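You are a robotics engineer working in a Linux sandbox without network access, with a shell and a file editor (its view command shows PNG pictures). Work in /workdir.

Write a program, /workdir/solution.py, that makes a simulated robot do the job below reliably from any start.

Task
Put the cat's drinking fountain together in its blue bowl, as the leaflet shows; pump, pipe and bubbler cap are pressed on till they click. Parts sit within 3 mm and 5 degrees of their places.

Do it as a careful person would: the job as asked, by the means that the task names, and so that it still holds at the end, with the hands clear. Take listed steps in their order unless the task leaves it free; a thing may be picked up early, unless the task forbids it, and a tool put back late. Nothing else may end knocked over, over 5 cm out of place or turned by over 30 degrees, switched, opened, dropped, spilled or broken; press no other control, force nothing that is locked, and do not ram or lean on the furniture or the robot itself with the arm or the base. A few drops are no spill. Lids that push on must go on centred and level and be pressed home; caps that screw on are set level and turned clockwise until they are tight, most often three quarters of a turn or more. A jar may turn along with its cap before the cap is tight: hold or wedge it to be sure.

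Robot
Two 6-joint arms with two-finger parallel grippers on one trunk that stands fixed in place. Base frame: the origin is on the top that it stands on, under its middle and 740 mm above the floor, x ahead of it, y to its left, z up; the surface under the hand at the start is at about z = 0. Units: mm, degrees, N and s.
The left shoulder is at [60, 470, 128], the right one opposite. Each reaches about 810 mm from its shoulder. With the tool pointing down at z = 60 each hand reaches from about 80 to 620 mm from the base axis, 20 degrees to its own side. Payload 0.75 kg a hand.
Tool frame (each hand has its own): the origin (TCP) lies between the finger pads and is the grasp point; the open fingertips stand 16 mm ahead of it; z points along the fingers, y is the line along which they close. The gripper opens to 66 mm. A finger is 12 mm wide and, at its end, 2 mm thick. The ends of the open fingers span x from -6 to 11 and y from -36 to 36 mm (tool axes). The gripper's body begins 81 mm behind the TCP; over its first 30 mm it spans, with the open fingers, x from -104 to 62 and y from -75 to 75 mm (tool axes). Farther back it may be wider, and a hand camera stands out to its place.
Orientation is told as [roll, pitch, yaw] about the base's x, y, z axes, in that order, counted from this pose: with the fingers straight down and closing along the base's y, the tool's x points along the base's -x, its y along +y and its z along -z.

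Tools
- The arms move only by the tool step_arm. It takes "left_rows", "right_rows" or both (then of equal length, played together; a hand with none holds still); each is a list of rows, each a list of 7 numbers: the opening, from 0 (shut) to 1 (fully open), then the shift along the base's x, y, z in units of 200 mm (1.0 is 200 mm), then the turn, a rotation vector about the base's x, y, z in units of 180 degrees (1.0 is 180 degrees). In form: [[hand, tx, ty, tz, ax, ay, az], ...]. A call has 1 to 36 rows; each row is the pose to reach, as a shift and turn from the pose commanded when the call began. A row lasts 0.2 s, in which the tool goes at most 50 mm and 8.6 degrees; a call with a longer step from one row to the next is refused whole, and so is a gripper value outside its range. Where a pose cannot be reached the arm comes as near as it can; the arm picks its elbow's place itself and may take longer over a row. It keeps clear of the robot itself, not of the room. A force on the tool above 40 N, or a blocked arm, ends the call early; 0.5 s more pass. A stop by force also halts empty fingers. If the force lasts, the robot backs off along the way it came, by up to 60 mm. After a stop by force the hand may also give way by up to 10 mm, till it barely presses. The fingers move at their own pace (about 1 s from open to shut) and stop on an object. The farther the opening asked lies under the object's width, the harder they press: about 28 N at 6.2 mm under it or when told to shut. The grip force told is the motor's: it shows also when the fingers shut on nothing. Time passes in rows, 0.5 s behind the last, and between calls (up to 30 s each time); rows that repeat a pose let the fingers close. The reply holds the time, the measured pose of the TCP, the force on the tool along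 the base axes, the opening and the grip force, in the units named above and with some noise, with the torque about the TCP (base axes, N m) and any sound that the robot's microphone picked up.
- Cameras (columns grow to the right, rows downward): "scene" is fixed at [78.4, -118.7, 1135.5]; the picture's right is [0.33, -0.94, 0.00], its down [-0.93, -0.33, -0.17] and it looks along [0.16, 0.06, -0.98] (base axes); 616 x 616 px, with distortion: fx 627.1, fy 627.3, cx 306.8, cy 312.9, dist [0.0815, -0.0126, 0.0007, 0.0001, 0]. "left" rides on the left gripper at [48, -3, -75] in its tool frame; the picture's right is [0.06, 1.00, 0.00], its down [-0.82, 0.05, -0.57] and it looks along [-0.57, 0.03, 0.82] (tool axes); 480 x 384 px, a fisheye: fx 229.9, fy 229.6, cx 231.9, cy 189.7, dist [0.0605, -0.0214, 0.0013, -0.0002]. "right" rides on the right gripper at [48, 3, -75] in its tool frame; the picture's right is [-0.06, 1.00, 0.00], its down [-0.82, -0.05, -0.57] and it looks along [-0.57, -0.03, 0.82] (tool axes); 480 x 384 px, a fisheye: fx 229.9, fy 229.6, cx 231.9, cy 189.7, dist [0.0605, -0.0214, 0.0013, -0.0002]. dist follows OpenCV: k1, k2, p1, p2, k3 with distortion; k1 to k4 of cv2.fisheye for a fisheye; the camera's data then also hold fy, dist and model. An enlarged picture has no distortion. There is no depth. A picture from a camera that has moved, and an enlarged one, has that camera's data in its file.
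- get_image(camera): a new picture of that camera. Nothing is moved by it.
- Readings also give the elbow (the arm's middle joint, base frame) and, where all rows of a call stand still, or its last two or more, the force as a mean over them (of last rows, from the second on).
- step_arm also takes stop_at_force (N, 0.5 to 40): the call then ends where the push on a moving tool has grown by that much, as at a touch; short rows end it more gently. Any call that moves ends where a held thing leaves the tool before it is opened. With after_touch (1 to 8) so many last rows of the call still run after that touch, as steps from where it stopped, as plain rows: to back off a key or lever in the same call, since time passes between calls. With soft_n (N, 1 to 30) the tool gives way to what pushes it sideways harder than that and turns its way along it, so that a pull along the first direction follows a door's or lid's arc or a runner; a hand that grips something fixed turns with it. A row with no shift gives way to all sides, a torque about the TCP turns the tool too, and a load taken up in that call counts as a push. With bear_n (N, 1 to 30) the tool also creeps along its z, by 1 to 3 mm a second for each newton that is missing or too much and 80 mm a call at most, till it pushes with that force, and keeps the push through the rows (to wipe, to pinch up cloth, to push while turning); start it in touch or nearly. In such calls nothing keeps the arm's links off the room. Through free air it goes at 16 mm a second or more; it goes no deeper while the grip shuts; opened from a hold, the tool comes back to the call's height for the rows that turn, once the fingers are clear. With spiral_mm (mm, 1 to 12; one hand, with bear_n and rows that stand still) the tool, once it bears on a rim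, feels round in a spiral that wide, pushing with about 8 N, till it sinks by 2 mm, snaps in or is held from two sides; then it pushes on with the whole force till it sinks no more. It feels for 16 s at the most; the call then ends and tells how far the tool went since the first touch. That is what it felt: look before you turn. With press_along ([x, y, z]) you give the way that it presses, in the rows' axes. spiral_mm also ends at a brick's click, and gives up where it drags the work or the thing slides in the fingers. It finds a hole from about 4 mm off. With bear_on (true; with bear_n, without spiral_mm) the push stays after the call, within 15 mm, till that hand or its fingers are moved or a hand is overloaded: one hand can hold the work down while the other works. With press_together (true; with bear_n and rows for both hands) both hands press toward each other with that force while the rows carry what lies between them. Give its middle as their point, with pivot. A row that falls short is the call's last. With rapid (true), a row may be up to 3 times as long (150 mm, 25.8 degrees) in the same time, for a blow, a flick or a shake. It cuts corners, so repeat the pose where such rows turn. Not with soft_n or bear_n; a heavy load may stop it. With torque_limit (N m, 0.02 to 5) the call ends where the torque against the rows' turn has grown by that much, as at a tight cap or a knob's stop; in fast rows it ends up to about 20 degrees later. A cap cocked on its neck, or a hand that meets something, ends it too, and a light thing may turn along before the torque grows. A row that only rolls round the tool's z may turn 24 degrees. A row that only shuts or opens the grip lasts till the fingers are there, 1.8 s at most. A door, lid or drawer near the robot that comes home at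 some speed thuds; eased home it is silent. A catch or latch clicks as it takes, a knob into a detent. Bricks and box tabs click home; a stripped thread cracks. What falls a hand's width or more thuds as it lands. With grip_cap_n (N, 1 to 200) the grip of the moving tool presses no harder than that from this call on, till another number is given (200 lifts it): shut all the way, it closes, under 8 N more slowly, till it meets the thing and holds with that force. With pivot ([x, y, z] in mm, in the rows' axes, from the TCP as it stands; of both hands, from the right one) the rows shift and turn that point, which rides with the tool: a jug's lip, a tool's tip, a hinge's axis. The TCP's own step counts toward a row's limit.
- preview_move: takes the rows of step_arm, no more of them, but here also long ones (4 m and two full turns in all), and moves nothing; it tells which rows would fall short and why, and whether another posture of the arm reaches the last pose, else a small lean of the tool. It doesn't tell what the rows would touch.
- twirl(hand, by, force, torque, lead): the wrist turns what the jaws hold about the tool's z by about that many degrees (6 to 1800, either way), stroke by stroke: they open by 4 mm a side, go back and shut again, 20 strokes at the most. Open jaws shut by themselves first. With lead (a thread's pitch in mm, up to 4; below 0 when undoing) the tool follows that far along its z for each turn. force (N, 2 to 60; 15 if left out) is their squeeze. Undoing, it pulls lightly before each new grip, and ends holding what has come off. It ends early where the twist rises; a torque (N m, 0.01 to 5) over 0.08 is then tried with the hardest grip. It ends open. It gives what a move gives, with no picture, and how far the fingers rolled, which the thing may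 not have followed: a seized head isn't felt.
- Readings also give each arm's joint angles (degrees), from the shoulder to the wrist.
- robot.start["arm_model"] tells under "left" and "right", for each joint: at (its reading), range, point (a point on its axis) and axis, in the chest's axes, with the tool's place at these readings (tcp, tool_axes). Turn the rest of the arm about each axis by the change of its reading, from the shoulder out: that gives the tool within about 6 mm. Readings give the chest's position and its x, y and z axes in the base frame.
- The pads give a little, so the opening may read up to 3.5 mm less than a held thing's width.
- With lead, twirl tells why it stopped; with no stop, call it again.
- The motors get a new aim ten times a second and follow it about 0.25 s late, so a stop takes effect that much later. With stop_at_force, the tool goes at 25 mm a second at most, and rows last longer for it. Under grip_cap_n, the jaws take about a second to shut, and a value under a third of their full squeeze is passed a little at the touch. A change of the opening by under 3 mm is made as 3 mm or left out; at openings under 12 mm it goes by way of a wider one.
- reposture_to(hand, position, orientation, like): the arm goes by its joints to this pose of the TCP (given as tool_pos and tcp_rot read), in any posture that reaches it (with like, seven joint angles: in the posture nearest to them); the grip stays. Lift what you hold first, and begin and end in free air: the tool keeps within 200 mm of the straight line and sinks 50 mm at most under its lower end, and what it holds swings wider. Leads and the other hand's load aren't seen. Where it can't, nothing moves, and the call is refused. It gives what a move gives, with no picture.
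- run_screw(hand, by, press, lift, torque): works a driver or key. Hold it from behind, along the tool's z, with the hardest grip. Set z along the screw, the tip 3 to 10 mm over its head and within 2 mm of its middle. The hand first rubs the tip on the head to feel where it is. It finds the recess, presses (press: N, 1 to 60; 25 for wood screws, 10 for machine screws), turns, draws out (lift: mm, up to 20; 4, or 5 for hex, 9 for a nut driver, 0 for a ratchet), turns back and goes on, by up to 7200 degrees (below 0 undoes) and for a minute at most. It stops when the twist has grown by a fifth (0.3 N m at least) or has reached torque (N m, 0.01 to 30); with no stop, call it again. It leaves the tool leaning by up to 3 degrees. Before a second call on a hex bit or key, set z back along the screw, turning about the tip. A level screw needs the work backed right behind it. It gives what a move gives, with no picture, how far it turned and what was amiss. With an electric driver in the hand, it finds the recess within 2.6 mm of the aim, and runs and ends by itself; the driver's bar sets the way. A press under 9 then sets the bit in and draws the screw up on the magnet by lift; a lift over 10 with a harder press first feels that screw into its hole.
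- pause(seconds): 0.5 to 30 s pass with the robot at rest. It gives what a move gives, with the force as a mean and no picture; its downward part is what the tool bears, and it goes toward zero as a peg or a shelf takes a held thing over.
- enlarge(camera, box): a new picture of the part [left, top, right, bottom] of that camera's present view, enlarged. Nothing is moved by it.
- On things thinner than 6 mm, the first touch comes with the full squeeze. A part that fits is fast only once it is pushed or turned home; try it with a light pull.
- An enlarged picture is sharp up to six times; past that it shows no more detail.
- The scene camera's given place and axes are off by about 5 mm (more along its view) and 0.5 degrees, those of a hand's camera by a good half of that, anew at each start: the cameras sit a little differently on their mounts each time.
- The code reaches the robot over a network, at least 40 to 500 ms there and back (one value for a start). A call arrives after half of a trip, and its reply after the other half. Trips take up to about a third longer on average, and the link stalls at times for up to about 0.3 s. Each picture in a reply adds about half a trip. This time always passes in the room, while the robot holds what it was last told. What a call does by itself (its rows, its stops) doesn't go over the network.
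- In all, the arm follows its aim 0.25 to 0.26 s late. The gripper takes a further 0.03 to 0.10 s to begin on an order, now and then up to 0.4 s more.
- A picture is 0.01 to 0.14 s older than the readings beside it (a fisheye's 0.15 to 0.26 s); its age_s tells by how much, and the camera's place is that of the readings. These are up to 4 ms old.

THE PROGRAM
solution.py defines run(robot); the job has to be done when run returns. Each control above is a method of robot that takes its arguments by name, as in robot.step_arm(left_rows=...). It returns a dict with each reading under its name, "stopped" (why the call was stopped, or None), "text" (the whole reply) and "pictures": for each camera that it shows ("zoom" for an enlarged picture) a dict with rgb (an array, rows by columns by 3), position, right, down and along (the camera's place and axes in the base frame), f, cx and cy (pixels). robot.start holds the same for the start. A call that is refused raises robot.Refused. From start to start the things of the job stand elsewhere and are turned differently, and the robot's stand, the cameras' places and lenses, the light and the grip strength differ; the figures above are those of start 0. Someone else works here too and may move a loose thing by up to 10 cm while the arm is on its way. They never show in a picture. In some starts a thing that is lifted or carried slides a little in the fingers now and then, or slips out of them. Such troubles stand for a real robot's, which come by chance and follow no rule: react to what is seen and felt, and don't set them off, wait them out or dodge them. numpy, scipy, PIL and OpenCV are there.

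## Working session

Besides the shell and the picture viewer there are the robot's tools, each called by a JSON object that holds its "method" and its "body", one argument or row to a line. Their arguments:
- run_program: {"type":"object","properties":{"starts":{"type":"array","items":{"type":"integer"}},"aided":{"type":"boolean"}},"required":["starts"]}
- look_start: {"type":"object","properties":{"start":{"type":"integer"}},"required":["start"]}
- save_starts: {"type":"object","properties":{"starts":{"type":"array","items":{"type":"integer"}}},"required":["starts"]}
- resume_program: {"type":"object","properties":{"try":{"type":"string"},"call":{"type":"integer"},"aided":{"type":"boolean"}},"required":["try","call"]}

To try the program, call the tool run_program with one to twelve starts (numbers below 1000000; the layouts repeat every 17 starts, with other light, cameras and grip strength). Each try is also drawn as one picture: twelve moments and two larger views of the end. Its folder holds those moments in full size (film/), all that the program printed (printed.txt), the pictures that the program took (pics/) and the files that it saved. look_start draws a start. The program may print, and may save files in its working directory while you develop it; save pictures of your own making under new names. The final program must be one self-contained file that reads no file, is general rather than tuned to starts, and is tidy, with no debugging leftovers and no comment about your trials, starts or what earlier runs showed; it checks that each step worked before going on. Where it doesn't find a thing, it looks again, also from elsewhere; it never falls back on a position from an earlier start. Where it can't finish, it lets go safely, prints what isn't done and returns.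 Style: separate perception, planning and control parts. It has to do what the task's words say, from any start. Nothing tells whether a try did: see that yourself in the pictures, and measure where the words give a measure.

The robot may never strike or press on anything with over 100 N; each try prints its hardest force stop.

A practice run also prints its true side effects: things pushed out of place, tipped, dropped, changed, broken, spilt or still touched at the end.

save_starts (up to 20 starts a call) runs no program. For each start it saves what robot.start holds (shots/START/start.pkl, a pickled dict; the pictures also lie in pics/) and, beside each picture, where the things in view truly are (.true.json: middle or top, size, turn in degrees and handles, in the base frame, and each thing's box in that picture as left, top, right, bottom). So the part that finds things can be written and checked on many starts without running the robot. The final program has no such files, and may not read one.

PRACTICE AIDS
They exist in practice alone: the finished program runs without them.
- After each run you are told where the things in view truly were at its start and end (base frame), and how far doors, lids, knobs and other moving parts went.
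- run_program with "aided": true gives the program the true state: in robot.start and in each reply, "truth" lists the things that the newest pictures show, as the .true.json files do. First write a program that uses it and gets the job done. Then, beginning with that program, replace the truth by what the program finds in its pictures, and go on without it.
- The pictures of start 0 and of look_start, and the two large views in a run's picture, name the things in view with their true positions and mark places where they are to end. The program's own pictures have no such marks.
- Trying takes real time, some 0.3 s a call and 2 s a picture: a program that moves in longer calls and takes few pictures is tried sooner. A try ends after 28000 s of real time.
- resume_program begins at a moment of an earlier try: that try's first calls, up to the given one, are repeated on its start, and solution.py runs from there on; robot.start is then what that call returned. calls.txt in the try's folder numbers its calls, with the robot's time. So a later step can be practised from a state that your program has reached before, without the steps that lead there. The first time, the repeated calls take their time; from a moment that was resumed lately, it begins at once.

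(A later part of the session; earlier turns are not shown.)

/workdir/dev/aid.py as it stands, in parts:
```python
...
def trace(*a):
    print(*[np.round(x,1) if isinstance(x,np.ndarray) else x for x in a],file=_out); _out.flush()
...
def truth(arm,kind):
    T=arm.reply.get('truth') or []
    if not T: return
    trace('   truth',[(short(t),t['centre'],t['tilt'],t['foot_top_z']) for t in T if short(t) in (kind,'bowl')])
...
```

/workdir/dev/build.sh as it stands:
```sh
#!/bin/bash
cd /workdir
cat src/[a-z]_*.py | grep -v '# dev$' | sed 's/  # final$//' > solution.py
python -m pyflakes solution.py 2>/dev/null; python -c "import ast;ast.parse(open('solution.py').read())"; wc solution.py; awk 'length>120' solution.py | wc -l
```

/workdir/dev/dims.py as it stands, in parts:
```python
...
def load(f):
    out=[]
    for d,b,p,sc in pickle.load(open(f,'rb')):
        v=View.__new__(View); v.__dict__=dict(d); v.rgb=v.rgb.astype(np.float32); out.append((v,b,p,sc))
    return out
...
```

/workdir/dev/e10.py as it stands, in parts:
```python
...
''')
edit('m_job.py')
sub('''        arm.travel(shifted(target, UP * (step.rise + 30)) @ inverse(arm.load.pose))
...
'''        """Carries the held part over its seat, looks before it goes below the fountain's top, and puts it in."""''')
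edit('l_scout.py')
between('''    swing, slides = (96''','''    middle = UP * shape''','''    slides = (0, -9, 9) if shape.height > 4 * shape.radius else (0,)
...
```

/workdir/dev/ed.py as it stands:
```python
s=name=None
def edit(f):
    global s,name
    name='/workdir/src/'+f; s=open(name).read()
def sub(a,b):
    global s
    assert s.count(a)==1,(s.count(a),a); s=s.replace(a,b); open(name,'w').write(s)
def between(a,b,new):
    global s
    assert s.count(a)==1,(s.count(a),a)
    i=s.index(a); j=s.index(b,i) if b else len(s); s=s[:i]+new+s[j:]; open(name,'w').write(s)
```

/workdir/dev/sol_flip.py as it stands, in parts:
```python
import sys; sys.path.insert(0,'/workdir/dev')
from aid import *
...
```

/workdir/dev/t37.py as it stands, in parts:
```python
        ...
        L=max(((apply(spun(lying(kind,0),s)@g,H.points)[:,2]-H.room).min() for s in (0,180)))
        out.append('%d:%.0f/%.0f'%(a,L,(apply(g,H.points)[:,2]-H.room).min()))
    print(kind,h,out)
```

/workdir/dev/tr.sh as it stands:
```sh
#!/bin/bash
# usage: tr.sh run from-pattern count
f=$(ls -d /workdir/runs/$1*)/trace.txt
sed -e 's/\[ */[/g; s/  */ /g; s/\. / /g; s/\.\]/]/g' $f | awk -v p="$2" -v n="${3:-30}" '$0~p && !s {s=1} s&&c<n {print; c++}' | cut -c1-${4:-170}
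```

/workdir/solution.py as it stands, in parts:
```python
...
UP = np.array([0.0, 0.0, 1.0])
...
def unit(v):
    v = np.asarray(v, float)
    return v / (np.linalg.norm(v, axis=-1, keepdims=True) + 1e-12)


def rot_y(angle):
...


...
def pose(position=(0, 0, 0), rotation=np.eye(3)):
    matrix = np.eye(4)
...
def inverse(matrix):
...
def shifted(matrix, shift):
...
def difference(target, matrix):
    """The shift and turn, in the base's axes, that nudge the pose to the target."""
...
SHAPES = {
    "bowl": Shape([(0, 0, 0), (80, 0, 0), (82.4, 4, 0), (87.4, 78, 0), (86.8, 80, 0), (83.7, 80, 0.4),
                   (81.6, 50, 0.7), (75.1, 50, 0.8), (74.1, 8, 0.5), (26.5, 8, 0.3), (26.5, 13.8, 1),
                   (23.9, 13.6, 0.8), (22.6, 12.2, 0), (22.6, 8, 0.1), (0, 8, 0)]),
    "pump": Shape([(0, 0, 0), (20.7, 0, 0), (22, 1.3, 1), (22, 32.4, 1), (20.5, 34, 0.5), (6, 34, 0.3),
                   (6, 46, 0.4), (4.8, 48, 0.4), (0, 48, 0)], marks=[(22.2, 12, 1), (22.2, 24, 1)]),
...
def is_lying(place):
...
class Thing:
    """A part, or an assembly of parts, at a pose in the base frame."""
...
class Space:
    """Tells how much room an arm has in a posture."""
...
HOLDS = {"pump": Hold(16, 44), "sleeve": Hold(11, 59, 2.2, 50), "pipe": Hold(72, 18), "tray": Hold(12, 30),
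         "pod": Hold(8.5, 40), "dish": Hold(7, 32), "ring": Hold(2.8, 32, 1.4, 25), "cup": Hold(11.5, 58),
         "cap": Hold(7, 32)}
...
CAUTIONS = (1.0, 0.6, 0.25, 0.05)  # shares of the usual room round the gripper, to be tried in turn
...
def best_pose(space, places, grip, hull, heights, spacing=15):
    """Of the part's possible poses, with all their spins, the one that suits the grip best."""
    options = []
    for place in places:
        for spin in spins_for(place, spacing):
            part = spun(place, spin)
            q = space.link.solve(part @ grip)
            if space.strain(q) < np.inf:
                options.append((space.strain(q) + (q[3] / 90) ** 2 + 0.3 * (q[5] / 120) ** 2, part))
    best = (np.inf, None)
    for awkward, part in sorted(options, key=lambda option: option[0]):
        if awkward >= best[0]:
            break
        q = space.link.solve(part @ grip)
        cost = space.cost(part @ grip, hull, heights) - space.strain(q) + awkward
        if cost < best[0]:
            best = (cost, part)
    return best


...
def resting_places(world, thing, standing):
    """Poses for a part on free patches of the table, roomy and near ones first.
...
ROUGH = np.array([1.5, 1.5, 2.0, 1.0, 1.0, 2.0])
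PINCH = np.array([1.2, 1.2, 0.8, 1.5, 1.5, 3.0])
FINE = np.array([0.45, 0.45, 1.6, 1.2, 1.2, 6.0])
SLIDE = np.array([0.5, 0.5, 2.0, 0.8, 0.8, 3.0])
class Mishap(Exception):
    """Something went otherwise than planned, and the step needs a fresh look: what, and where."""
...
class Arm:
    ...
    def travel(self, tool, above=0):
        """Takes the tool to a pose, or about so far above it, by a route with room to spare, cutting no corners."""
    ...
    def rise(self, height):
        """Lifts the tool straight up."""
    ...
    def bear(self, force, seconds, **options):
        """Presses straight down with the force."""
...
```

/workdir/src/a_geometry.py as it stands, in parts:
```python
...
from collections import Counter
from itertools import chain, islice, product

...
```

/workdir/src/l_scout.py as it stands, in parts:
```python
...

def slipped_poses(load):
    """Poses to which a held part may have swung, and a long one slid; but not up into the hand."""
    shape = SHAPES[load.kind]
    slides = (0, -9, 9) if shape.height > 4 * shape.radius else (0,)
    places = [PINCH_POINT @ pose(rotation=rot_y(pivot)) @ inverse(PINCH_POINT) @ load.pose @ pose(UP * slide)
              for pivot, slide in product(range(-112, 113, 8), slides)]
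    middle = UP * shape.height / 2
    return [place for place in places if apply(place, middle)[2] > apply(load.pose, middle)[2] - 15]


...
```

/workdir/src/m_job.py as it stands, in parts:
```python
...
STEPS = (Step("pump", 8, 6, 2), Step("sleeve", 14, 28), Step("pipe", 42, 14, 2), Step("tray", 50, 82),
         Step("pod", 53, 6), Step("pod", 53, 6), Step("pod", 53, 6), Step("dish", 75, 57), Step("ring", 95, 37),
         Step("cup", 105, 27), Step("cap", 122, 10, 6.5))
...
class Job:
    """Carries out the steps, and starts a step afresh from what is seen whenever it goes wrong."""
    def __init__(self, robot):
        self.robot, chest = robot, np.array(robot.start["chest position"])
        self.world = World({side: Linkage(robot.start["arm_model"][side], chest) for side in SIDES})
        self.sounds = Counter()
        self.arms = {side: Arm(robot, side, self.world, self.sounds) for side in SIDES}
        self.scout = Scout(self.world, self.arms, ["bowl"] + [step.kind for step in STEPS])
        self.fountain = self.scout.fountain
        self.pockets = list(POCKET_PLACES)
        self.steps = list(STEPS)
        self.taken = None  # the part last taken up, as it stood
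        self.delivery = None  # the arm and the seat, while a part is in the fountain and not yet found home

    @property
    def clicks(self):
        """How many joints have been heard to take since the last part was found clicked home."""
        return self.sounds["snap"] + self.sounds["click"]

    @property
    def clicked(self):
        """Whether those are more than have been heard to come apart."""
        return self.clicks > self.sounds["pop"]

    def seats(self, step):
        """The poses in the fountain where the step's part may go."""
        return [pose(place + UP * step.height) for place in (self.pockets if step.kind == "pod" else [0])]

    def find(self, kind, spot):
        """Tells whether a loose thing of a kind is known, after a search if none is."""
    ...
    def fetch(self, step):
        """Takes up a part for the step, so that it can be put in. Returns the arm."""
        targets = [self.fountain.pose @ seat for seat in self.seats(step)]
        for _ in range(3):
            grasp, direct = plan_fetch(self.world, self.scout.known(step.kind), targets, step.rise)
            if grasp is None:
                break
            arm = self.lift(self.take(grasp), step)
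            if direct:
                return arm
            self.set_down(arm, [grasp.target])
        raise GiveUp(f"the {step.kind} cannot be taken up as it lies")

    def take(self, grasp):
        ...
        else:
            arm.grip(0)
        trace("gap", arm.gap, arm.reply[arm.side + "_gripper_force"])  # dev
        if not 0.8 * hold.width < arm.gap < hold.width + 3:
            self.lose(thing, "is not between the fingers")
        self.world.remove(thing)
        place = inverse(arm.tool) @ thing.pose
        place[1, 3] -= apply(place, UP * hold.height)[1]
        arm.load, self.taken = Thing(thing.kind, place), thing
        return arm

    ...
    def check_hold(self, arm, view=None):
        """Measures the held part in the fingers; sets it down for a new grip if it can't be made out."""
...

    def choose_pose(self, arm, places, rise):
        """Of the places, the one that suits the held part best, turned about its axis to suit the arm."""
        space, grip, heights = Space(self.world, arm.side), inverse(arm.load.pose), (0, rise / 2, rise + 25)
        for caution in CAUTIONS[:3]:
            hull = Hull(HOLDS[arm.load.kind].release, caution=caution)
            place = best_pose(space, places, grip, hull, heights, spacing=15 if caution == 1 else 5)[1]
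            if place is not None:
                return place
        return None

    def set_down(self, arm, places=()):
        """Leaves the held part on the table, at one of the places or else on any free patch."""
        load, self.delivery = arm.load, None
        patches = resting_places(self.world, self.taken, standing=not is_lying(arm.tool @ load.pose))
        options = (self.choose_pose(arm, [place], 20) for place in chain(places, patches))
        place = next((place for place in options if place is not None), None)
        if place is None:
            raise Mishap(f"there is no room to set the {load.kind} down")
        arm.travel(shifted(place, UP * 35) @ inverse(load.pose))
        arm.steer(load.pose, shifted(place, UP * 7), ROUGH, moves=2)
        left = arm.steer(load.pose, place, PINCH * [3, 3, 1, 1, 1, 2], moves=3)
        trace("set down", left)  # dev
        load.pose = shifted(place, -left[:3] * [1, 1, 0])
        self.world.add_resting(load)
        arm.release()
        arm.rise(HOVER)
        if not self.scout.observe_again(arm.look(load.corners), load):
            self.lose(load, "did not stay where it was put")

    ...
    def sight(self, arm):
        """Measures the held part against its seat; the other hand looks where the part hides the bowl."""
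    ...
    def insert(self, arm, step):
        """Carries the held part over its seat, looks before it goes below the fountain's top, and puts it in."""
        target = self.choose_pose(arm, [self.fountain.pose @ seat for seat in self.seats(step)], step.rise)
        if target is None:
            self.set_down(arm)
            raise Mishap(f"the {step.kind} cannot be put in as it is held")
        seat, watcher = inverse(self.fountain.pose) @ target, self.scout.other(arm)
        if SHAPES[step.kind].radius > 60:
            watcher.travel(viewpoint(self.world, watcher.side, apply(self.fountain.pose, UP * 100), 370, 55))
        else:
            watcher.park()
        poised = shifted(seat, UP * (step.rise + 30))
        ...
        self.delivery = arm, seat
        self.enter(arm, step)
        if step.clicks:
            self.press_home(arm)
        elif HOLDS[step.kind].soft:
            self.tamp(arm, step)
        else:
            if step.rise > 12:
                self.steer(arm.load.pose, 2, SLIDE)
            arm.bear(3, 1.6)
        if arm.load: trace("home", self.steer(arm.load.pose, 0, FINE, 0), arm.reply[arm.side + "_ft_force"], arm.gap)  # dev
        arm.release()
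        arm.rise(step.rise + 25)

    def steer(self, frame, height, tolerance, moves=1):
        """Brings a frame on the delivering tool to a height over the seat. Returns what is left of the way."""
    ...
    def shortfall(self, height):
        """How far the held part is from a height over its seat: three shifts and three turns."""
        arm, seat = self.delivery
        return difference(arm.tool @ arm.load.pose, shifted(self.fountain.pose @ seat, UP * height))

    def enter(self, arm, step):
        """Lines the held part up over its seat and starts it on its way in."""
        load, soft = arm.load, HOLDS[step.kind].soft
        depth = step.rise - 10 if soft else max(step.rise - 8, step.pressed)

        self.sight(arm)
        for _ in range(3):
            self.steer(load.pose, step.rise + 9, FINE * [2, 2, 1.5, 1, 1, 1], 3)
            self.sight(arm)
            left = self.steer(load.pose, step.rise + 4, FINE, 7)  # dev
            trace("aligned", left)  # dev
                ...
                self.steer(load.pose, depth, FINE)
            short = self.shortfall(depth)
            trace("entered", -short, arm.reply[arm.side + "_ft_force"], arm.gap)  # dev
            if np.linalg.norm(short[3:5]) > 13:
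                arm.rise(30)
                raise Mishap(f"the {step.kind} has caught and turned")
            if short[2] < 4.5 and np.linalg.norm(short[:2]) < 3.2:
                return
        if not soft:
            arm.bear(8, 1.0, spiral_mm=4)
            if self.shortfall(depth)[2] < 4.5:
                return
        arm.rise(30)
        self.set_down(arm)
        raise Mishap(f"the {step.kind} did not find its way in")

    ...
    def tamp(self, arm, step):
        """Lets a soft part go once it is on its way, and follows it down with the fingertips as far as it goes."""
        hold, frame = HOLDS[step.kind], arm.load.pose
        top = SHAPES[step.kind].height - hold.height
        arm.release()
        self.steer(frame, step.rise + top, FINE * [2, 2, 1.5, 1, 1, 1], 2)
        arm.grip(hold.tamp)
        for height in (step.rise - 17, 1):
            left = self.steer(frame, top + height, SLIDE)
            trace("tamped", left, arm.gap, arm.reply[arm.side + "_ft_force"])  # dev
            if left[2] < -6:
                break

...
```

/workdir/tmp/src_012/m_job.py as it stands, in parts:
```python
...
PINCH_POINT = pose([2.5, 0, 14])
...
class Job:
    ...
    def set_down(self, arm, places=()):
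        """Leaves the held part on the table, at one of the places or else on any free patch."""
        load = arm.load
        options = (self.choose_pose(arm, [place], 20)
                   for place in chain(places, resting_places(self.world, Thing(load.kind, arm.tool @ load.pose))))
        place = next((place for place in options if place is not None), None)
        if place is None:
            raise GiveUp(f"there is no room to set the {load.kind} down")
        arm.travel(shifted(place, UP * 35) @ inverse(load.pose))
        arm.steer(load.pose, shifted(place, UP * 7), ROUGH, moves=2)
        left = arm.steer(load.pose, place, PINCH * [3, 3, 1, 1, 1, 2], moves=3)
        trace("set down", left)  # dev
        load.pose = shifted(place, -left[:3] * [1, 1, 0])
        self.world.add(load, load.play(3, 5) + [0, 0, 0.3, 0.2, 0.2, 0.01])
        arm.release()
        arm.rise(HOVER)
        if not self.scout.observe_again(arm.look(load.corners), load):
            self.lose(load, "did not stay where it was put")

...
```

View /workdir/tmp/a.png

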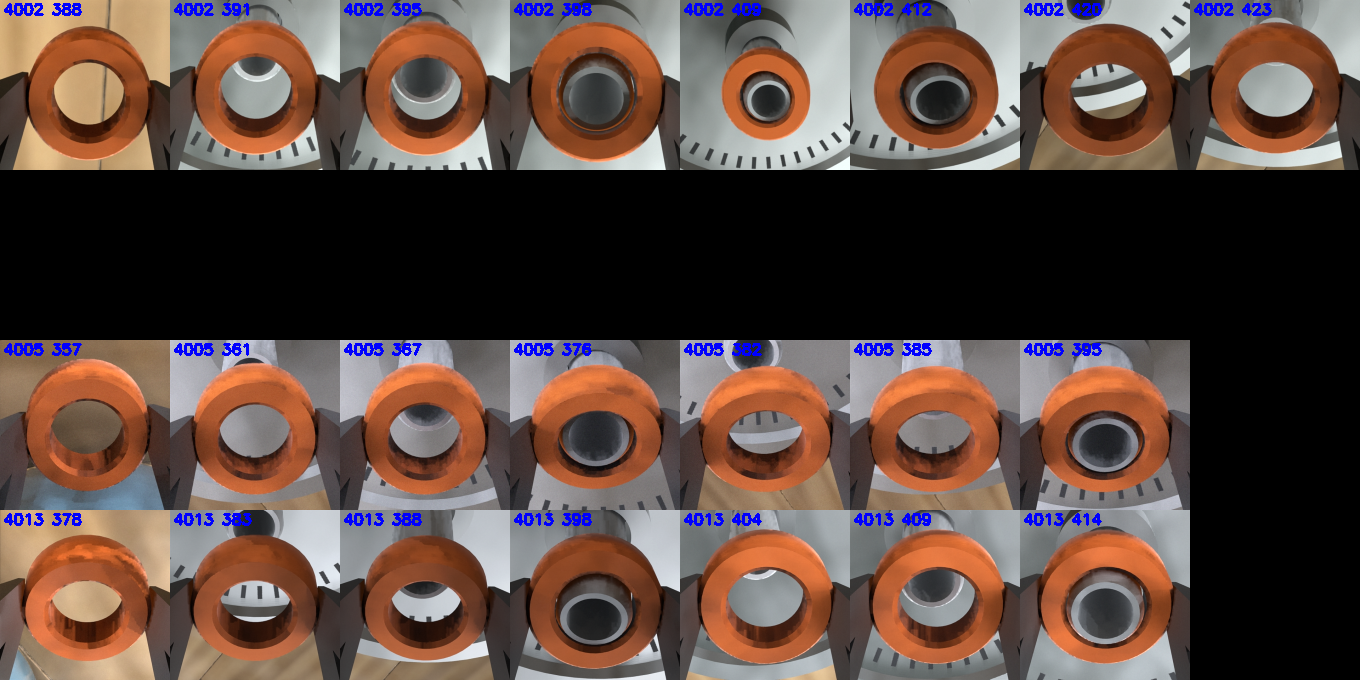

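```bash
cd /workdir/dev && rm -rf ../tmp/src_030 && cp -r ../src ../tmp/src_030 && cat > /tmp/e.py <<'EOF'
from ed import *
edit('m_job.py')
sub('''        self.delivery = None  # the arm and the seat, while a part is in the fountain and not yet found home
''','''        self.delivery = None  # the arm and the seat, while a part is in the fountain and not yet found home
        self.lead = np.zeros(3)  # how far to aim the held part beside its seat, toward the side where it has caught
''')
sub('''    def seats(self, step):''','''    @property
    def foot(self):
        """The frame on the delivering tool that is to be brought onto the seat."""
        return self.delivery[0].load.pose @ pose(-self.lead)

    def seats(self, step):''')
sub('''        arm.load, self.taken = Thing(thing.kind, place), thing
''','''        arm.load, self.taken, self.lead = Thing(thing.kind, place), thing, np.zeros(3)
''')
sub('''                self.steer(arm.load.pose, 2, SLIDE)''','''                self.steer(self.foot, 2, SLIDE)''')
sub('''        return difference(arm.tool @ arm.load.pose, shifted(self.fountain.pose @ seat, UP * height))''','''        return difference(arm.tool @ self.foot, shifted(self.fountain.pose @ seat, UP * height))''')
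between('''        load, soft = arm.load, HOLDS[step.kind].soft''','''        if not soft:
            arm.bear(8''','''        soft = HOLDS[step.kind].soft
        depth = step.rise - 10 if soft else max(step.rise - 8, step.pressed)
        self.sight(arm)
        for _ in range(3):
            self.steer(self.foot, step.rise + 9, FINE * [2, 2, 1.5, 1, 1, 1], 3)
            self.sight(arm)
            left = self.steer(self.foot, step.rise + 4, FINE, 7)  # dev
            trace("aligned", left, self.lead)  # dev
            truth(arm, step.kind)  # dev
            self.steer(self.foot, step.rise + 4, FINE, 7)  # final
            self.steer(self.foot, depth, FINE)
            if soft:
                self.check_hold(arm)
            elif self.shortfall(depth)[2] > 3.5:
                self.steer(self.foot, depth, FINE)
            short = self.shortfall(depth)
            trace("entered", -short, arm.reply[arm.side + "_ft_force"], arm.gap)  # dev
            turned = np.linalg.norm(short[3:5]) > 13
            if short[2] < 4.5 and np.linalg.norm(short[:2]) < 3.2 and not turned:
                return
            if soft:
                self.lead += (arm.tool @ self.foot)[2, :3] * [3, 3, 0]
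            if turned:
                arm.rise(30)
                raise Mishap(f"the {step.kind} has caught and turned")
''')
sub('''hold, frame = HOLDS[step.kind], arm.load.pose''','''hold, frame = HOLDS[step.kind], self.foot''')
EOF
PYTHONPATH=. python /tmp/e.py && cat > sol_lead.py <<'EOF'
import sys; sys.path.insert(0,'/workdir/dev')
from aid import *
import traceback
class Entered(Exception): pass
def run(robot):
    job=Job(Log(robot)); job.steps=[STEPS[0],STEPS[2]]; job.run()
    ring=STEPS[8]
    def tamp(arm,step): raise Entered
    job.tamp=tamp
    count=[0]; import lib; old=lib.trace
    def counting(*a):
        if a[0]=='entered': seen.append('%.0f/%.0f'%(-a[1][2],np.linalg.norm(a[1][3:5])))
        old(*a)
    lib.trace=counting
    try:
        for bias in (1.5,-1.5,0,0):
            seen=[]; job.find('ring',None); arm=job.fetch(ring)
            job.lead=bias*unit(arm.load.pose[0,:3]*[1,1,0]); d=unit(arm.load.pose[0,:3]*[1,1,0])
            for attempt in range(6):
                try: job.insert(arm,ring)
                except Entered: break
                except Mishap as m:
                    seen.append(m.args[0][9:])
                    if not arm.load: break
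            print(bias,seen,'lead %.1f'%(job.lead@d))
            if arm.load: arm.rise(45); job.set_down(arm)
            job.delivery=None
    except Exception: print(traceback.format_exc()[-300:])
EOF
cp sol_lead.py ../solution.py
```

```text
(no output)
```

{"method": "run_program", "body": {
  "starts": [4014,3005,4005,4013],
  "aided": true
}}

```text
start 4014: the program ran to its end; ended at 503 s after 323 calls; force stops 0; side effects: none; picture: runs/032_start4014/film.png
truly, at the start (base frame, mm): fountain bowl middle [369.0, 63.0, 40.0], turned -90.0 degrees; foam sleeve middle [99.0, -3.0, 13.0], turned 35.0 degrees; filter tray middle [350.0, 409.0, 12.0], turned 14.0 degrees; filter pod middle [158.0, -190.0, 9.0], turned 89.0 degrees; filter pod middle [235.0, 72.0, 9.0], turned 49.0 degrees; filter pod middle [459.0, -72.0, 9.0], turned 154.0 degrees; drinking dish middle [290.0, -381.0, 10.0], turned 159.0 degrees; seal ring middle [363.0, -72.0, 5.0], turned -180.0 degrees; spill cup middle [322.0, -175.0, 10.0], turned -167.0 degrees; water pump middle [193.0, -124.0, 24.0], turned -71.0 degrees; riser pipe middle [522.0, 288.0, 11.0], turned 48.0 degrees; bubbler cap middle [471.0, -360.0, 12.0], turned 138.0 degrees; leaflet middle [623.0, -2.0, 133.0], turned -87.0 degrees
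truly, at the end (base frame, mm): fountain bowl middle [363.0, 53.0, 40.0], turned -90.0 degrees; foam sleeve middle [99.0, -3.0, 13.0], turned 35.0 degrees; filter tray middle [350.0, 409.0, 12.0], turned 14.0 degrees; filter pod middle [235.0, 72.0, 9.0], turned 49.0 degrees; filter pod middle [459.0, -72.0, 9.0], turned 154.0 degrees; drinking dish middle [290.0, -381.0, 10.0], turned 159.0 degrees; seal ring middle [375.0, -91.0, 5.0], turned -54.0 degrees; spill cup middle [322.0, -175.0, 10.0], turned -167.0 degrees; water pump middle [363.0, 53.0, 32.0], turned -42.0 degrees; riser pipe middle [363.0, 53.0, 87.0], turned -147.0 degrees; bubbler cap middle [471.0, -360.0, 12.0], turned 138.0 degrees; leaflet middle [623.0, -2.0, 133.0], turned -87.0 degrees
Looking again: the pipe could not be reached.
Looking again: the arm was held up on its way.
The fountain is put together.
1.5 ['1/0'] lead 1.5
-1.5 ['5/23', 'has caught and turned', '8/1', '8/1', '-6/4'] lead -0.2
0 ['4/16', 'has caught and turned', '10/1', '3/1'] lead 0.9
0 ['4/11'] lead 0.0

start 3005: the program ran to its end; ended at 337 s after 193 calls; force stops 0; side effects: fountain seal is still touched; picture: runs/032_start3005/film.png
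truly, at the start (base frame, mm): fountain bowl middle [360.0, -11.0, 40.0], turned -94.0 degrees; foam sleeve middle [261.0, 185.0, 13.0], turned -126.0 degrees; filter tray middle [207.0, 350.0, 12.0], turned -89.0 degrees; filter pod middle [202.0, 47.0, 9.0], turned 77.0 degrees; filter pod middle [169.0, -81.0, 9.0], turned 138.0 degrees; filter pod middle [481.0, -381.0, 9.0], turned -86.0 degrees; drinking dish middle [286.0, -290.0, 10.0], turned -112.0 degrees; seal ring middle [357.0, 145.0, 5.0], turned -21.0 degrees; spill cup middle [451.0, -230.0, 10.0], turned -85.0 degrees; water pump middle [117.0, -5.0, 24.0], turned 67.0 degrees; riser pipe middle [459.0, 255.0, 11.0], turned -93.0 degrees; bubbler cap middle [563.0, -251.0, 12.0], turned 113.0 degrees; leaflet middle [595.0, 29.0, 133.0], turned -91.0 degrees
truly, at the end (base frame, mm): fountain bowl middle [361.0, -11.0, 40.0], turned -94.0 degrees; foam sleeve middle [261.0, 185.0, 13.0], turned -126.0 degrees; filter tray middle [207.0, 350.0, 12.0], turned -89.0 degrees; filter pod middle [202.0, 47.0, 9.0], turned 77.0 degrees; filter pod middle [169.0, -81.0, 9.0], turned 138.0 degrees; filter pod middle [481.0, -381.0, 9.0], turned -86.0 degrees; drinking dish middle [286.0, -290.0, 10.0], turned -112.0 degrees; seal ring middle [360.0, -12.0, 169.0], turned -55.0 degrees; spill cup middle [451.0, -230.0, 10.0], turned -85.0 degrees; water pump middle [361.0, -11.0, 32.0], turned -30.0 degrees; riser pipe middle [361.0, -11.0, 87.0], turned 44.0 degrees; bubbler cap middle [563.0, -251.0, 12.0], turned 113.0 degrees; leaflet middle [595.0, 29.0, 133.0], turned -91.0 degrees
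The fountain is put together.
1.5 ['4/17', 'has caught and turned', 'cannot be put in as it is held'] lead 0.6
-1.5 ['3/38', 'has caught and turned', '-1/1'] lead 0.4
.py", line 26, in run
    if arm.load: arm.rise(45); job.set_down(arm)
                               ~~~~~~~~~~~~^^^^^
  File "/workdir/src/m_job.py", line 163, in set_down
    raise Mishap(f"there is no room to set the {load.kind} down")
lib.Mishap: ('there is no room to set the ring down', None)

start 4005: the program ran to its end; ended at 216 s after 130 calls; force stops 0; side effects: fountain seal is still touched; picture: runs/032_start4005/film.png
truly, at the start (base frame, mm): fountain bowl middle [255.0, -20.0, 40.0], turned -90.0 degrees; foam sleeve middle [95.0, 78.0, 13.0], turned 167.0 degrees; filter tray middle [206.0, 298.0, 12.0], turned -115.0 degrees; filter pod middle [124.0, -183.0, 9.0], turned 42.0 degrees; filter pod middle [340.0, 131.0, 9.0], turned -2.0 degrees; filter pod middle [111.0, -57.0, 9.0], turned -154.0 degrees; drinking dish middle [226.0, -383.0, 10.0], turned 179.0 degrees; seal ring middle [382.0, -23.0, 5.0], turned 42.0 degrees; spill cup middle [395.0, -427.0, 10.0], turned 100.0 degrees; water pump middle [463.0, 351.0, 24.0], turned -50.0 degrees; riser pipe middle [219.0, 135.0, 11.0], turned 27.0 degrees; bubbler cap middle [238.0, -239.0, 12.0], turned 16.0 degrees; leaflet middle [543.0, 18.0, 133.0], turned -89.0 degrees
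truly, at the end (base frame, mm): fountain bowl middle [255.0, -20.0, 40.0], turned -90.0 degrees; foam sleeve middle [95.0, 78.0, 13.0], turned 167.0 degrees; filter tray middle [206.0, 298.0, 12.0], turned -115.0 degrees; filter pod middle [124.0, -183.0, 9.0], turned 42.0 degrees; filter pod middle [340.0, 131.0, 9.0], turned -2.0 degrees; filter pod middle [111.0, -57.0, 9.0], turned -154.0 degrees; drinking dish middle [226.0, -383.0, 10.0], turned 179.0 degrees; seal ring middle [254.0, -22.0, 167.0], turned -146.0 degrees; spill cup middle [395.0, -427.0, 10.0], turned 100.0 degrees; water pump middle [255.0, -20.0, 32.0], turned -65.0 degrees; riser pipe middle [255.0, -20.0, 87.0], turned 45.0 degrees; bubbler cap middle [238.0, -239.0, 12.0], turned 16.0 degrees; leaflet middle [543.0, 18.0, 133.0], turned -89.0 degrees
The fountain is put together.
1.5 ['3/13', 'has caught and turned', '0/2'] lead 0.8
.py", line 26, in run
    if arm.load: arm.rise(45); job.set_down(arm)
                               ~~~~~~~~~~~~^^^^^
  File "/workdir/src/m_job.py", line 163, in set_down
    raise Mishap(f"there is no room to set the {load.kind} down")
lib.Mishap: ('there is no room to set the ring down', None)

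start 4013: the program ran to its end; ended at 384 s after 197 calls; force stops 0; side effects: fountain seal is still touched; picture: runs/032_start4013/film.png
truly, at the start (base frame, mm): fountain bowl middle [300.0, 40.0, 40.0], turned -93.0 degrees; foam sleeve middle [320.0, 181.0, 13.0], turned -88.0 degrees; filter tray middle [235.0, 433.0, 12.0], turned 2.0 degrees; filter pod middle [141.0, -203.0, 9.0], turned 109.0 degrees; filter pod middle [151.0, -1.0, 9.0], turned 177.0 degrees; filter pod middle [452.0, -130.0, 9.0], turned 114.0 degrees; drinking dish middle [332.0, -289.0, 10.0], turned -93.0 degrees; seal ring middle [444.0, 87.0, 5.0], turned 54.0 degrees; water pump middle [219.0, 257.0, 24.0], turned -1.0 degrees; riser pipe middle [322.0, -79.0, 11.0], turned 175.0 degrees; bubbler cap middle [463.0, -257.0, 12.0], turned 73.0 degrees; leaflet middle [617.0, 4.0, 133.0], turned -97.0 degrees
truly, at the end (base frame, mm): fountain bowl middle [300.0, 40.0, 40.0], turned -93.0 degrees; foam sleeve middle [320.0, 181.0, 13.0], turned -88.0 degrees; filter tray middle [235.0, 433.0, 12.0], turned 2.0 degrees; filter pod middle [141.0, -203.0, 9.0], turned 109.0 degrees; filter pod middle [151.0, -1.0, 9.0], turned 177.0 degrees; filter pod middle [452.0, -130.0, 9.0], turned 114.0 degrees; drinking dish middle [332.0, -289.0, 10.0], turned -93.0 degrees; seal ring middle [300.0, 40.0, 172.0], turned -170.0 degrees; spill cup middle [482.0, -378.0, 10.0], turned 9.0 degrees; water pump middle [300.0, 40.0, 32.0], turned -2.0 degrees; riser pipe middle [300.0, 40.0, 87.0], turned -31.0 degrees; bubbler cap middle [463.0, -257.0, 12.0], turned 73.0 degrees; leaflet middle [617.0, 4.0, 133.0], turned -97.0 degrees
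The fountain is put together.
1.5 ['0/0'] lead 1.5
-1.5 ['6/25', 'has caught and turned', '2/16', 'has caught and turned', '2/1'] lead 0.6
.py", line 26, in run
    if arm.load: arm.rise(45); job.set_down(arm)
                               ~~~~~~~~~~~~^^^^^
  File "/workdir/src/m_job.py", line 163, in set_down
    raise Mishap(f"there is no room to set the {load.kind} down")
lib.Mishap: ('there is no room to set the ring down', None)
```

```bash
cd /workdir && bash dev/tr.sh 032_start4014 "===== pipe" 24 150; echo ...; grep -n "MISHAP\|!!" runs/032_start4014/trace.txt | cut -c1-200; grep -n -B4 -A3 "held up" runs/032_start4014/trace.txt | sed -e 's/\[ */[/g; s/  */ /g' | cut -c1-150; grep "fit bowl" runs/032_start4014/trace.txt | awk '{print $1,$(NF-2),$(NF-1)}' | tr -d '[' | tr '\n' ';' | cut -c1-900
```

```text
===== pipe left -63 1.7 99.2
travel left 3 [0.5 1.2 0.9 -0.4 -0.3 -0.2]
travel left 3 [1.4 -0.6 1.2 0.3 -0.3 0.1]
 #68 fit pipe 0.79 350 [-1 -1.1 0.8 0.1 -0.1 -0.1] [495.3 252.7 13 ]
ends ['0.79 350', '0.51 465']
at 14 [0.4 -0.7 0.9 0.6 -0.3 -0.1]
 #69 fit pipe 0.77 431 [-0 -0 0.2 0 -0 -0 ] [495.7 253.1 12.4]
at 0 [4.1 1.4 2.8 -0 -0.2 -0.7]
MISHAP ('the pipe could not be reached', array([495.59, 252.96, 12.29]))
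travel left 3 [-1.3 0.1 -2.3 -0.2 0.1 -0.3]
travel left 3 [0.9 -1.4 2.3 0.2 0.1 0.2]
 #70 fit bowl 0.65 419 [-0.1 -0.4 0.1 0 0 0 ] [372.4 60.5 0.3]
 #71 fit cup 0.44 53 [-0.5 -0.7 -2.4 -0.1 0 -0 ] [325.5 -177.9 -2.5]
 #72 fit pod 0.64 36 [-0.5 -0.8 -0 0.7 -0.3 0 ] [238.7 69.5 -0.1]
 #73 fit ring 0.00 0 [0 0 0 0 0 0] [367.7 -74.9 0 ]
 #74 fit pipe 0.74 309 [0.8 1.6 1.3 -0.2 0.2 -0.7] [496.6 253.5 13.5]
 #75 fit pipe 0.52 315 [1.3 1.9 1.6 -0.6 0.6 0.4] [555.7 320.2 13.8]
FOUND pipe True [496.9 253.4 12.2]
===== pipe left -47 7.8 125.3
travel left 3 [1.2 0.6 0.7 0.1 0 0.1]
travel left 3 [-0.4 0.7 -1.7 -0 -0 -0 ]
 #76 fit pipe 0.78 323 [-1.4 -0.3 -0.1 0.1 -0.1 -0.1] [495.6 253 12.2]
ends ['0.78 323', '0.48 462']
at 14 [1.4 -0.2 1 -0.3 0.1 -1.4]
...
107:   !! left None snap 42.6
126:MISHAP ('the pipe could not be reached', array([495.59, 252.96,  12.29]))
148:MISHAP ('the arm was held up on its way', None)
161:   !! left None snap 16.8
285:   !! right None pop 30.2
286:   !! right None snap 30.2
144-gap 16.8 32.3
145- #78 load pipe 0.71 0.58 1 496 [2.7 -1.8 0.6 -0.2 0.3 2.1] 16.8
146-travel left 4 [-1.8 0.5 -0.1 -0. 0.2 -0.2]
147-travel left 4 [-1.9 -3.9 -17.6 1.5 0.8 0.5]
148:MISHAP ('the arm was held up on its way', None)
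149-travel left 2 [0.4 5.4 14. -1.5 -0.6 0.5]
150- #79 load pipe 0.73 0.73 1 195 [0.1 0.4 0.2 0.1 0. -0. ] 16.8
151- #80 fit bowl 0.72 498 [-0.9 -0.2 -0.7 0. -0.1 -0. ] [371.8 60.3 -0.6]
#1 372.9 72.5;#2 374.5 53.5;#30 377.8 60.4;#34 252.1 -356.1;#42 370.2 58.2;#61 373. 60.4;#63 373.3 61.2;#65 373. 61.;#66 372.8 60.8;#70 372.4 60.5;#80 371.8 60.3;#82 372.2 60.;#84 372.3 60.1;#85 371.6 60.1;#91 372.3 60.8;#93 372.4 61.5;#100 372.3 61.1;#102 372.2 61.6;#106 369.9 57.7;#108 370.4 59.;#111 370.6 58.8;#114 370.4 59.2;#121 369.8 56.8;#123 370. 57.3;#126 367.2 52.1;#128 367.6 53.1;#131 367.8 53.;#138 366.8 51.3;#140 367. 52.;
```

```bash
cd /workdir/dev && cat > /tmp/e.py <<'EOF'
from ed import *
edit('l_scout.py')
sub('''def slipped_poses(load):''','''def swung(place, angle):
    """A held part's pose after it has swung about the line between the fingertips."""
    return PINCH_POINT @ pose(rotation=rot_y(angle)) @ inverse(PINCH_POINT) @ place


def slipped_poses(load):''')
sub('''    places = [PINCH_POINT @ pose(rotation=rot_y(pivot)) @ inverse(PINCH_POINT) @ load.pose @ pose(UP * slide)
              for pivot, slide in product(range(-112, 113, 8), slides)]''','''    places = [swung(load.pose, angle) @ pose(UP * slide) for angle, slide in product(range(-112, 113, 8), slides)]''')
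edit('m_job.py')
between('''    def choose_pose(self, arm, places, rise):''','''        for caution in CAUTIONS[:3]:''','''    def choose_pose(self, arm, frame, places, rise):
        """Of the places, the one that suits a frame on the held part best, turned about its axis to suit the arm."""
        space, grip, heights = Space(self.world, arm.side), inverse(frame), (0, rise / 2, rise + 25)
''')
between('''    def set_down(self, arm, places=()):''','''        trace("set down", left)  # dev''','''    def choose_rest(self, arm, places):
        """A frame on the held part and its place on the table; a part that can't be set level is left to settle."""
        load, standing = arm.load, not is_lying(arm.tool @ arm.load.pose)
        places = [*places, *resting_places(self.world, self.taken, standing)]
        for tilt, count in product((0, 15, -15, 35, -35) if standing else (0,), (12,)):
            frame = swung(load.pose, tilt) @ pose(-UP * SHAPES[load.kind].radius * np.sin(np.radians(abs(tilt))))
            for place in places[:count]:
                place = self.choose_pose(arm, frame, [place], 20)
                if place is not None:
                    return frame, place
        raise Mishap(f"there is no room to set the {load.kind} down")

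    def set_down(self, arm, places=()):
        """Leaves the held part on the table, at one of the places or else on any free patch."""
        load, self.delivery = arm.load, None
        frame, place = self.choose_rest(arm, places)
        arm.travel(shifted(place, UP * 35) @ inverse(frame))
        arm.steer(frame, shifted(place, UP * 7), ROUGH, moves=2)
        left = arm.steer(frame, place, PINCH * [3, 3, 1, 1, 1, 2], moves=3)
''')
sub('''        for tilt, count in product((0, 15, -15, 35, -35) if standing else (0,), (12,)):''','''        for tilt in (0, 15, -15, 35, -35) if standing else (0,):''')
sub('''            for place in places[:count]:''','''            for place in places:''')
sub('''        target = self.choose_pose(arm, [self.fountain.pose @ seat for seat in self.seats(step)], step.rise)
''','''        targets = [self.fountain.pose @ seat for seat in self.seats(step)]
        target = self.choose_pose(arm, arm.load.pose, targets, step.rise)
''')
EOF
PYTHONPATH=. python /tmp/e.py; grep -n "choose_pose\|is_lying(arm" ../src/*.py; sed -i 's/for bias in (1.5,-1.5,0,0):/for bias in (-1.5,2.5,0):/' sol_lead.py; cp sol_lead.py ../solution.py
```

```text
../src/m_job.py:146:    def choose_pose(self, arm, frame, places, rise):
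../src/m_job.py:158:        load, standing = arm.load, not is_lying(arm.tool @ arm.load.pose)
../src/m_job.py:163:                place = self.choose_pose(arm, frame, [place], 20)
../src/m_job.py:205:        target = self.choose_pose(arm, arm.load.pose, targets, step.rise)
```

```bash
cd /workdir/dev && cat > /tmp/e.py <<'EOF'
from ed import *
edit('m_job.py')
sub('''        load, standing = arm.load, not is_lying(arm.tool @ arm.load.pose)
''','''        load = arm.load
        standing = not (is_lying(self.taken.pose) and is_lying(arm.tool @ load.pose))
''')
EOF
PYTHONPATH=. python /tmp/e.py
```

```text
(no output)
```

{"method": "run_program", "body": {
  "starts": [3005,4005,4013],
  "aided": true
}}

```text
start 3005: the program ran to its end; ended at 464 s after 279 calls; force stops 0; side effects: none; picture: runs/033_start3005/film.png
truly, at the start (base frame, mm): fountain bowl middle [360.0, -11.0, 40.0], turned -94.0 degrees; foam sleeve middle [261.0, 185.0, 13.0], turned -126.0 degrees; filter tray middle [207.0, 350.0, 12.0], turned -89.0 degrees; filter pod middle [202.0, 47.0, 9.0], turned 77.0 degrees; filter pod middle [169.0, -81.0, 9.0], turned 138.0 degrees; filter pod middle [481.0, -381.0, 9.0], turned -86.0 degrees; drinking dish middle [286.0, -290.0, 10.0], turned -112.0 degrees; seal ring middle [357.0, 145.0, 5.0], turned -21.0 degrees; spill cup middle [451.0, -230.0, 10.0], turned -85.0 degrees; water pump middle [117.0, -5.0, 24.0], turned 67.0 degrees; riser pipe middle [459.0, 255.0, 11.0], turned -93.0 degrees; bubbler cap middle [563.0, -251.0, 12.0], turned 113.0 degrees; leaflet middle [595.0, 29.0, 133.0], turned -91.0 degrees
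truly, at the end (base frame, mm): fountain bowl middle [357.0, -5.0, 40.0], turned -95.0 degrees; foam sleeve middle [261.0, 185.0, 13.0], turned -126.0 degrees; filter tray middle [207.0, 350.0, 12.0], turned -89.0 degrees; filter pod middle [202.0, 47.0, 9.0], turned 77.0 degrees; filter pod middle [169.0, -81.0, 9.0], turned 138.0 degrees; filter pod middle [481.0, -381.0, 9.0], turned -86.0 degrees; drinking dish middle [286.0, -290.0, 10.0], turned -112.0 degrees; seal ring middle [358.0, 144.0, 5.0], turned 148.0 degrees; spill cup middle [451.0, -230.0, 10.0], turned -85.0 degrees; water pump middle [357.0, -5.0, 32.0], turned -21.0 degrees; riser pipe middle [357.0, -5.0, 87.0], turned 44.0 degrees; bubbler cap middle [563.0, -251.0, 12.0], turned 113.0 degrees; leaflet middle [595.0, 29.0, 133.0], turned -91.0 degrees
The fountain is put together.
-1.5 ['6/28', 'has caught and turned', '3/25', 'has caught and turned', '-1/0'] lead 1.1
2.5 ['3/15', 'has caught and turned', 'cannot be put in as it is held'] lead 1.7
0 ['1/15', 'has caught and turned', '7/0', '7/0', '2/0'] lead 0.8

start 4005: the program ran to its end; ended at 388 s after 232 calls; force stops 0; side effects: none; picture: runs/033_start4005/film.png
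truly, at the start (base frame, mm): fountain bowl middle [255.0, -20.0, 40.0], turned -90.0 degrees; foam sleeve middle [95.0, 78.0, 13.0], turned 167.0 degrees; filter tray middle [206.0, 298.0, 12.0], turned -115.0 degrees; filter pod middle [124.0, -183.0, 9.0], turned 42.0 degrees; filter pod middle [340.0, 131.0, 9.0], turned -2.0 degrees; filter pod middle [111.0, -57.0, 9.0], turned -154.0 degrees; drinking dish middle [226.0, -383.0, 10.0], turned 179.0 degrees; seal ring middle [382.0, -23.0, 5.0], turned 42.0 degrees; spill cup middle [395.0, -427.0, 10.0], turned 100.0 degrees; water pump middle [463.0, 351.0, 24.0], turned -50.0 degrees; riser pipe middle [219.0, 135.0, 11.0], turned 27.0 degrees; bubbler cap middle [238.0, -239.0, 12.0], turned 16.0 degrees; leaflet middle [543.0, 18.0, 133.0], turned -89.0 degrees
truly, at the end (base frame, mm): fountain bowl middle [253.0, -26.0, 40.0], turned -90.0 degrees; foam sleeve middle [95.0, 78.0, 13.0], turned 167.0 degrees; filter tray middle [206.0, 298.0, 12.0], turned -115.0 degrees; filter pod middle [124.0, -183.0, 9.0], turned 42.0 degrees; filter pod middle [340.0, 131.0, 9.0], turned -2.0 degrees; filter pod middle [111.0, -57.0, 9.0], turned -154.0 degrees; drinking dish middle [226.0, -383.0, 10.0], turned 179.0 degrees; seal ring middle [381.0, -30.0, 5.0], turned 38.0 degrees; spill cup middle [395.0, -427.0, 10.0], turned 100.0 degrees; water pump middle [253.0, -26.0, 32.0], turned 67.0 degrees; riser pipe middle [253.0, -26.0, 87.0], turned 28.0 degrees; bubbler cap middle [238.0, -239.0, 12.0], turned 16.0 degrees; leaflet middle [543.0, 18.0, 133.0], turned -89.0 degrees
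Looking again: the pump is not where it was.
The fountain is put together.
-1.5 ['5/24', 'has caught and turned', '1/1'] lead -0.3
2.5 ['4/21', 'has caught and turned', '1/1'] lead 1.5
0 ['1/8'] lead 0.0

start 4013: the program ran to its end; ended at 374 s after 201 calls; force stops 0; side effects: none; picture: runs/033_start4013/film.png
truly, at the start (base frame, mm): fountain bowl middle [300.0, 40.0, 40.0], turned -93.0 degrees; foam sleeve middle [320.0, 181.0, 13.0], turned -88.0 degrees; filter tray middle [235.0, 433.0, 12.0], turned 2.0 degrees; filter pod middle [141.0, -203.0, 9.0], turned 109.0 degrees; filter pod middle [151.0, -1.0, 9.0], turned 177.0 degrees; filter pod middle [452.0, -130.0, 9.0], turned 114.0 degrees; drinking dish middle [332.0, -289.0, 10.0], turned -93.0 degrees; seal ring middle [444.0, 87.0, 5.0], turned 54.0 degrees; water pump middle [219.0, 257.0, 24.0], turned -1.0 degrees; riser pipe middle [322.0, -79.0, 11.0], turned 175.0 degrees; bubbler cap middle [463.0, -257.0, 12.0], turned 73.0 degrees; leaflet middle [617.0, 4.0, 133.0], turned -97.0 degrees
truly, at the end (base frame, mm): fountain bowl middle [300.0, 40.0, 40.0], turned -93.0 degrees; foam sleeve middle [320.0, 181.0, 13.0], turned -88.0 degrees; filter tray middle [235.0, 433.0, 12.0], turned 2.0 degrees; filter pod middle [141.0, -203.0, 9.0], turned 109.0 degrees; filter pod middle [151.0, -1.0, 9.0], turned 177.0 degrees; filter pod middle [452.0, -130.0, 9.0], turned 114.0 degrees; drinking dish middle [332.0, -289.0, 10.0], turned -93.0 degrees; seal ring middle [300.0, 40.0, 53.0], turned 2.0 degrees; spill cup middle [482.0, -378.0, 10.0], turned 9.0 degrees; water pump middle [300.0, 40.0, 32.0], turned 31.0 degrees; riser pipe middle [300.0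, 40.0, 87.0], turned -28.0 degrees; bubbler cap middle [463.0, -257.0, 12.0], turned 73.0 degrees; leaflet middle [617.0, 4.0, 133.0], turned -97.0 degrees
Looking again: the pump is not where it was.
The fountain is put together.
-1.5 ['6/26', 'has caught and turned', '4/24', 'has caught and turned', '5/3', '-0/2'] lead 1.2
lose(load, "did not stay where it was put")
    ~~~~~~~~~^^^^^^^^^^^^^^^^^^^^^^^^^^^^^^^^^^^^^^^
  File "/workdir/src/m_job.py", line 80, in lose
    raise Mishap(f"the {thing.kind} {reason}", thing.pose[:3, 3])
lib.Mishap: ('the ring did not stay where it was put', array([446.5 ,  82.71,   0.  ]))
```

```bash
cd /workdir && bash dev/build.sh; python dev/lint.py | grep -v "^const"; grep -n "chain\|islice" solution.py | cut -c1-110; sed -i 's/from itertools import chain, islice, product/from itertools import islice, product/' src/a_geometry.py; bash dev/build.sh; python dev/lint.py | grep -v "^const"; grep -c chain solution.py; cp solution.py dev/good_034.py
```

```text
  2132  12572 105827 solution.py
0
outline 492 {'eye', 'focal'}
stand_clear 2087 {'spot'}
attrs set()
unused globals ['chain', 'POCKET', 'run']
4:from itertools import chain, islice, product
1176:        return list(islice(filter(leads_on, resting_places(world, thing, standing)[:30]), 5))
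  2132  12571 105820 solution.py
0
outline 492 {'focal', 'eye'}
stand_clear 2087 {'spot'}
attrs set()
unused globals ['POCKET', 'run']
0
```

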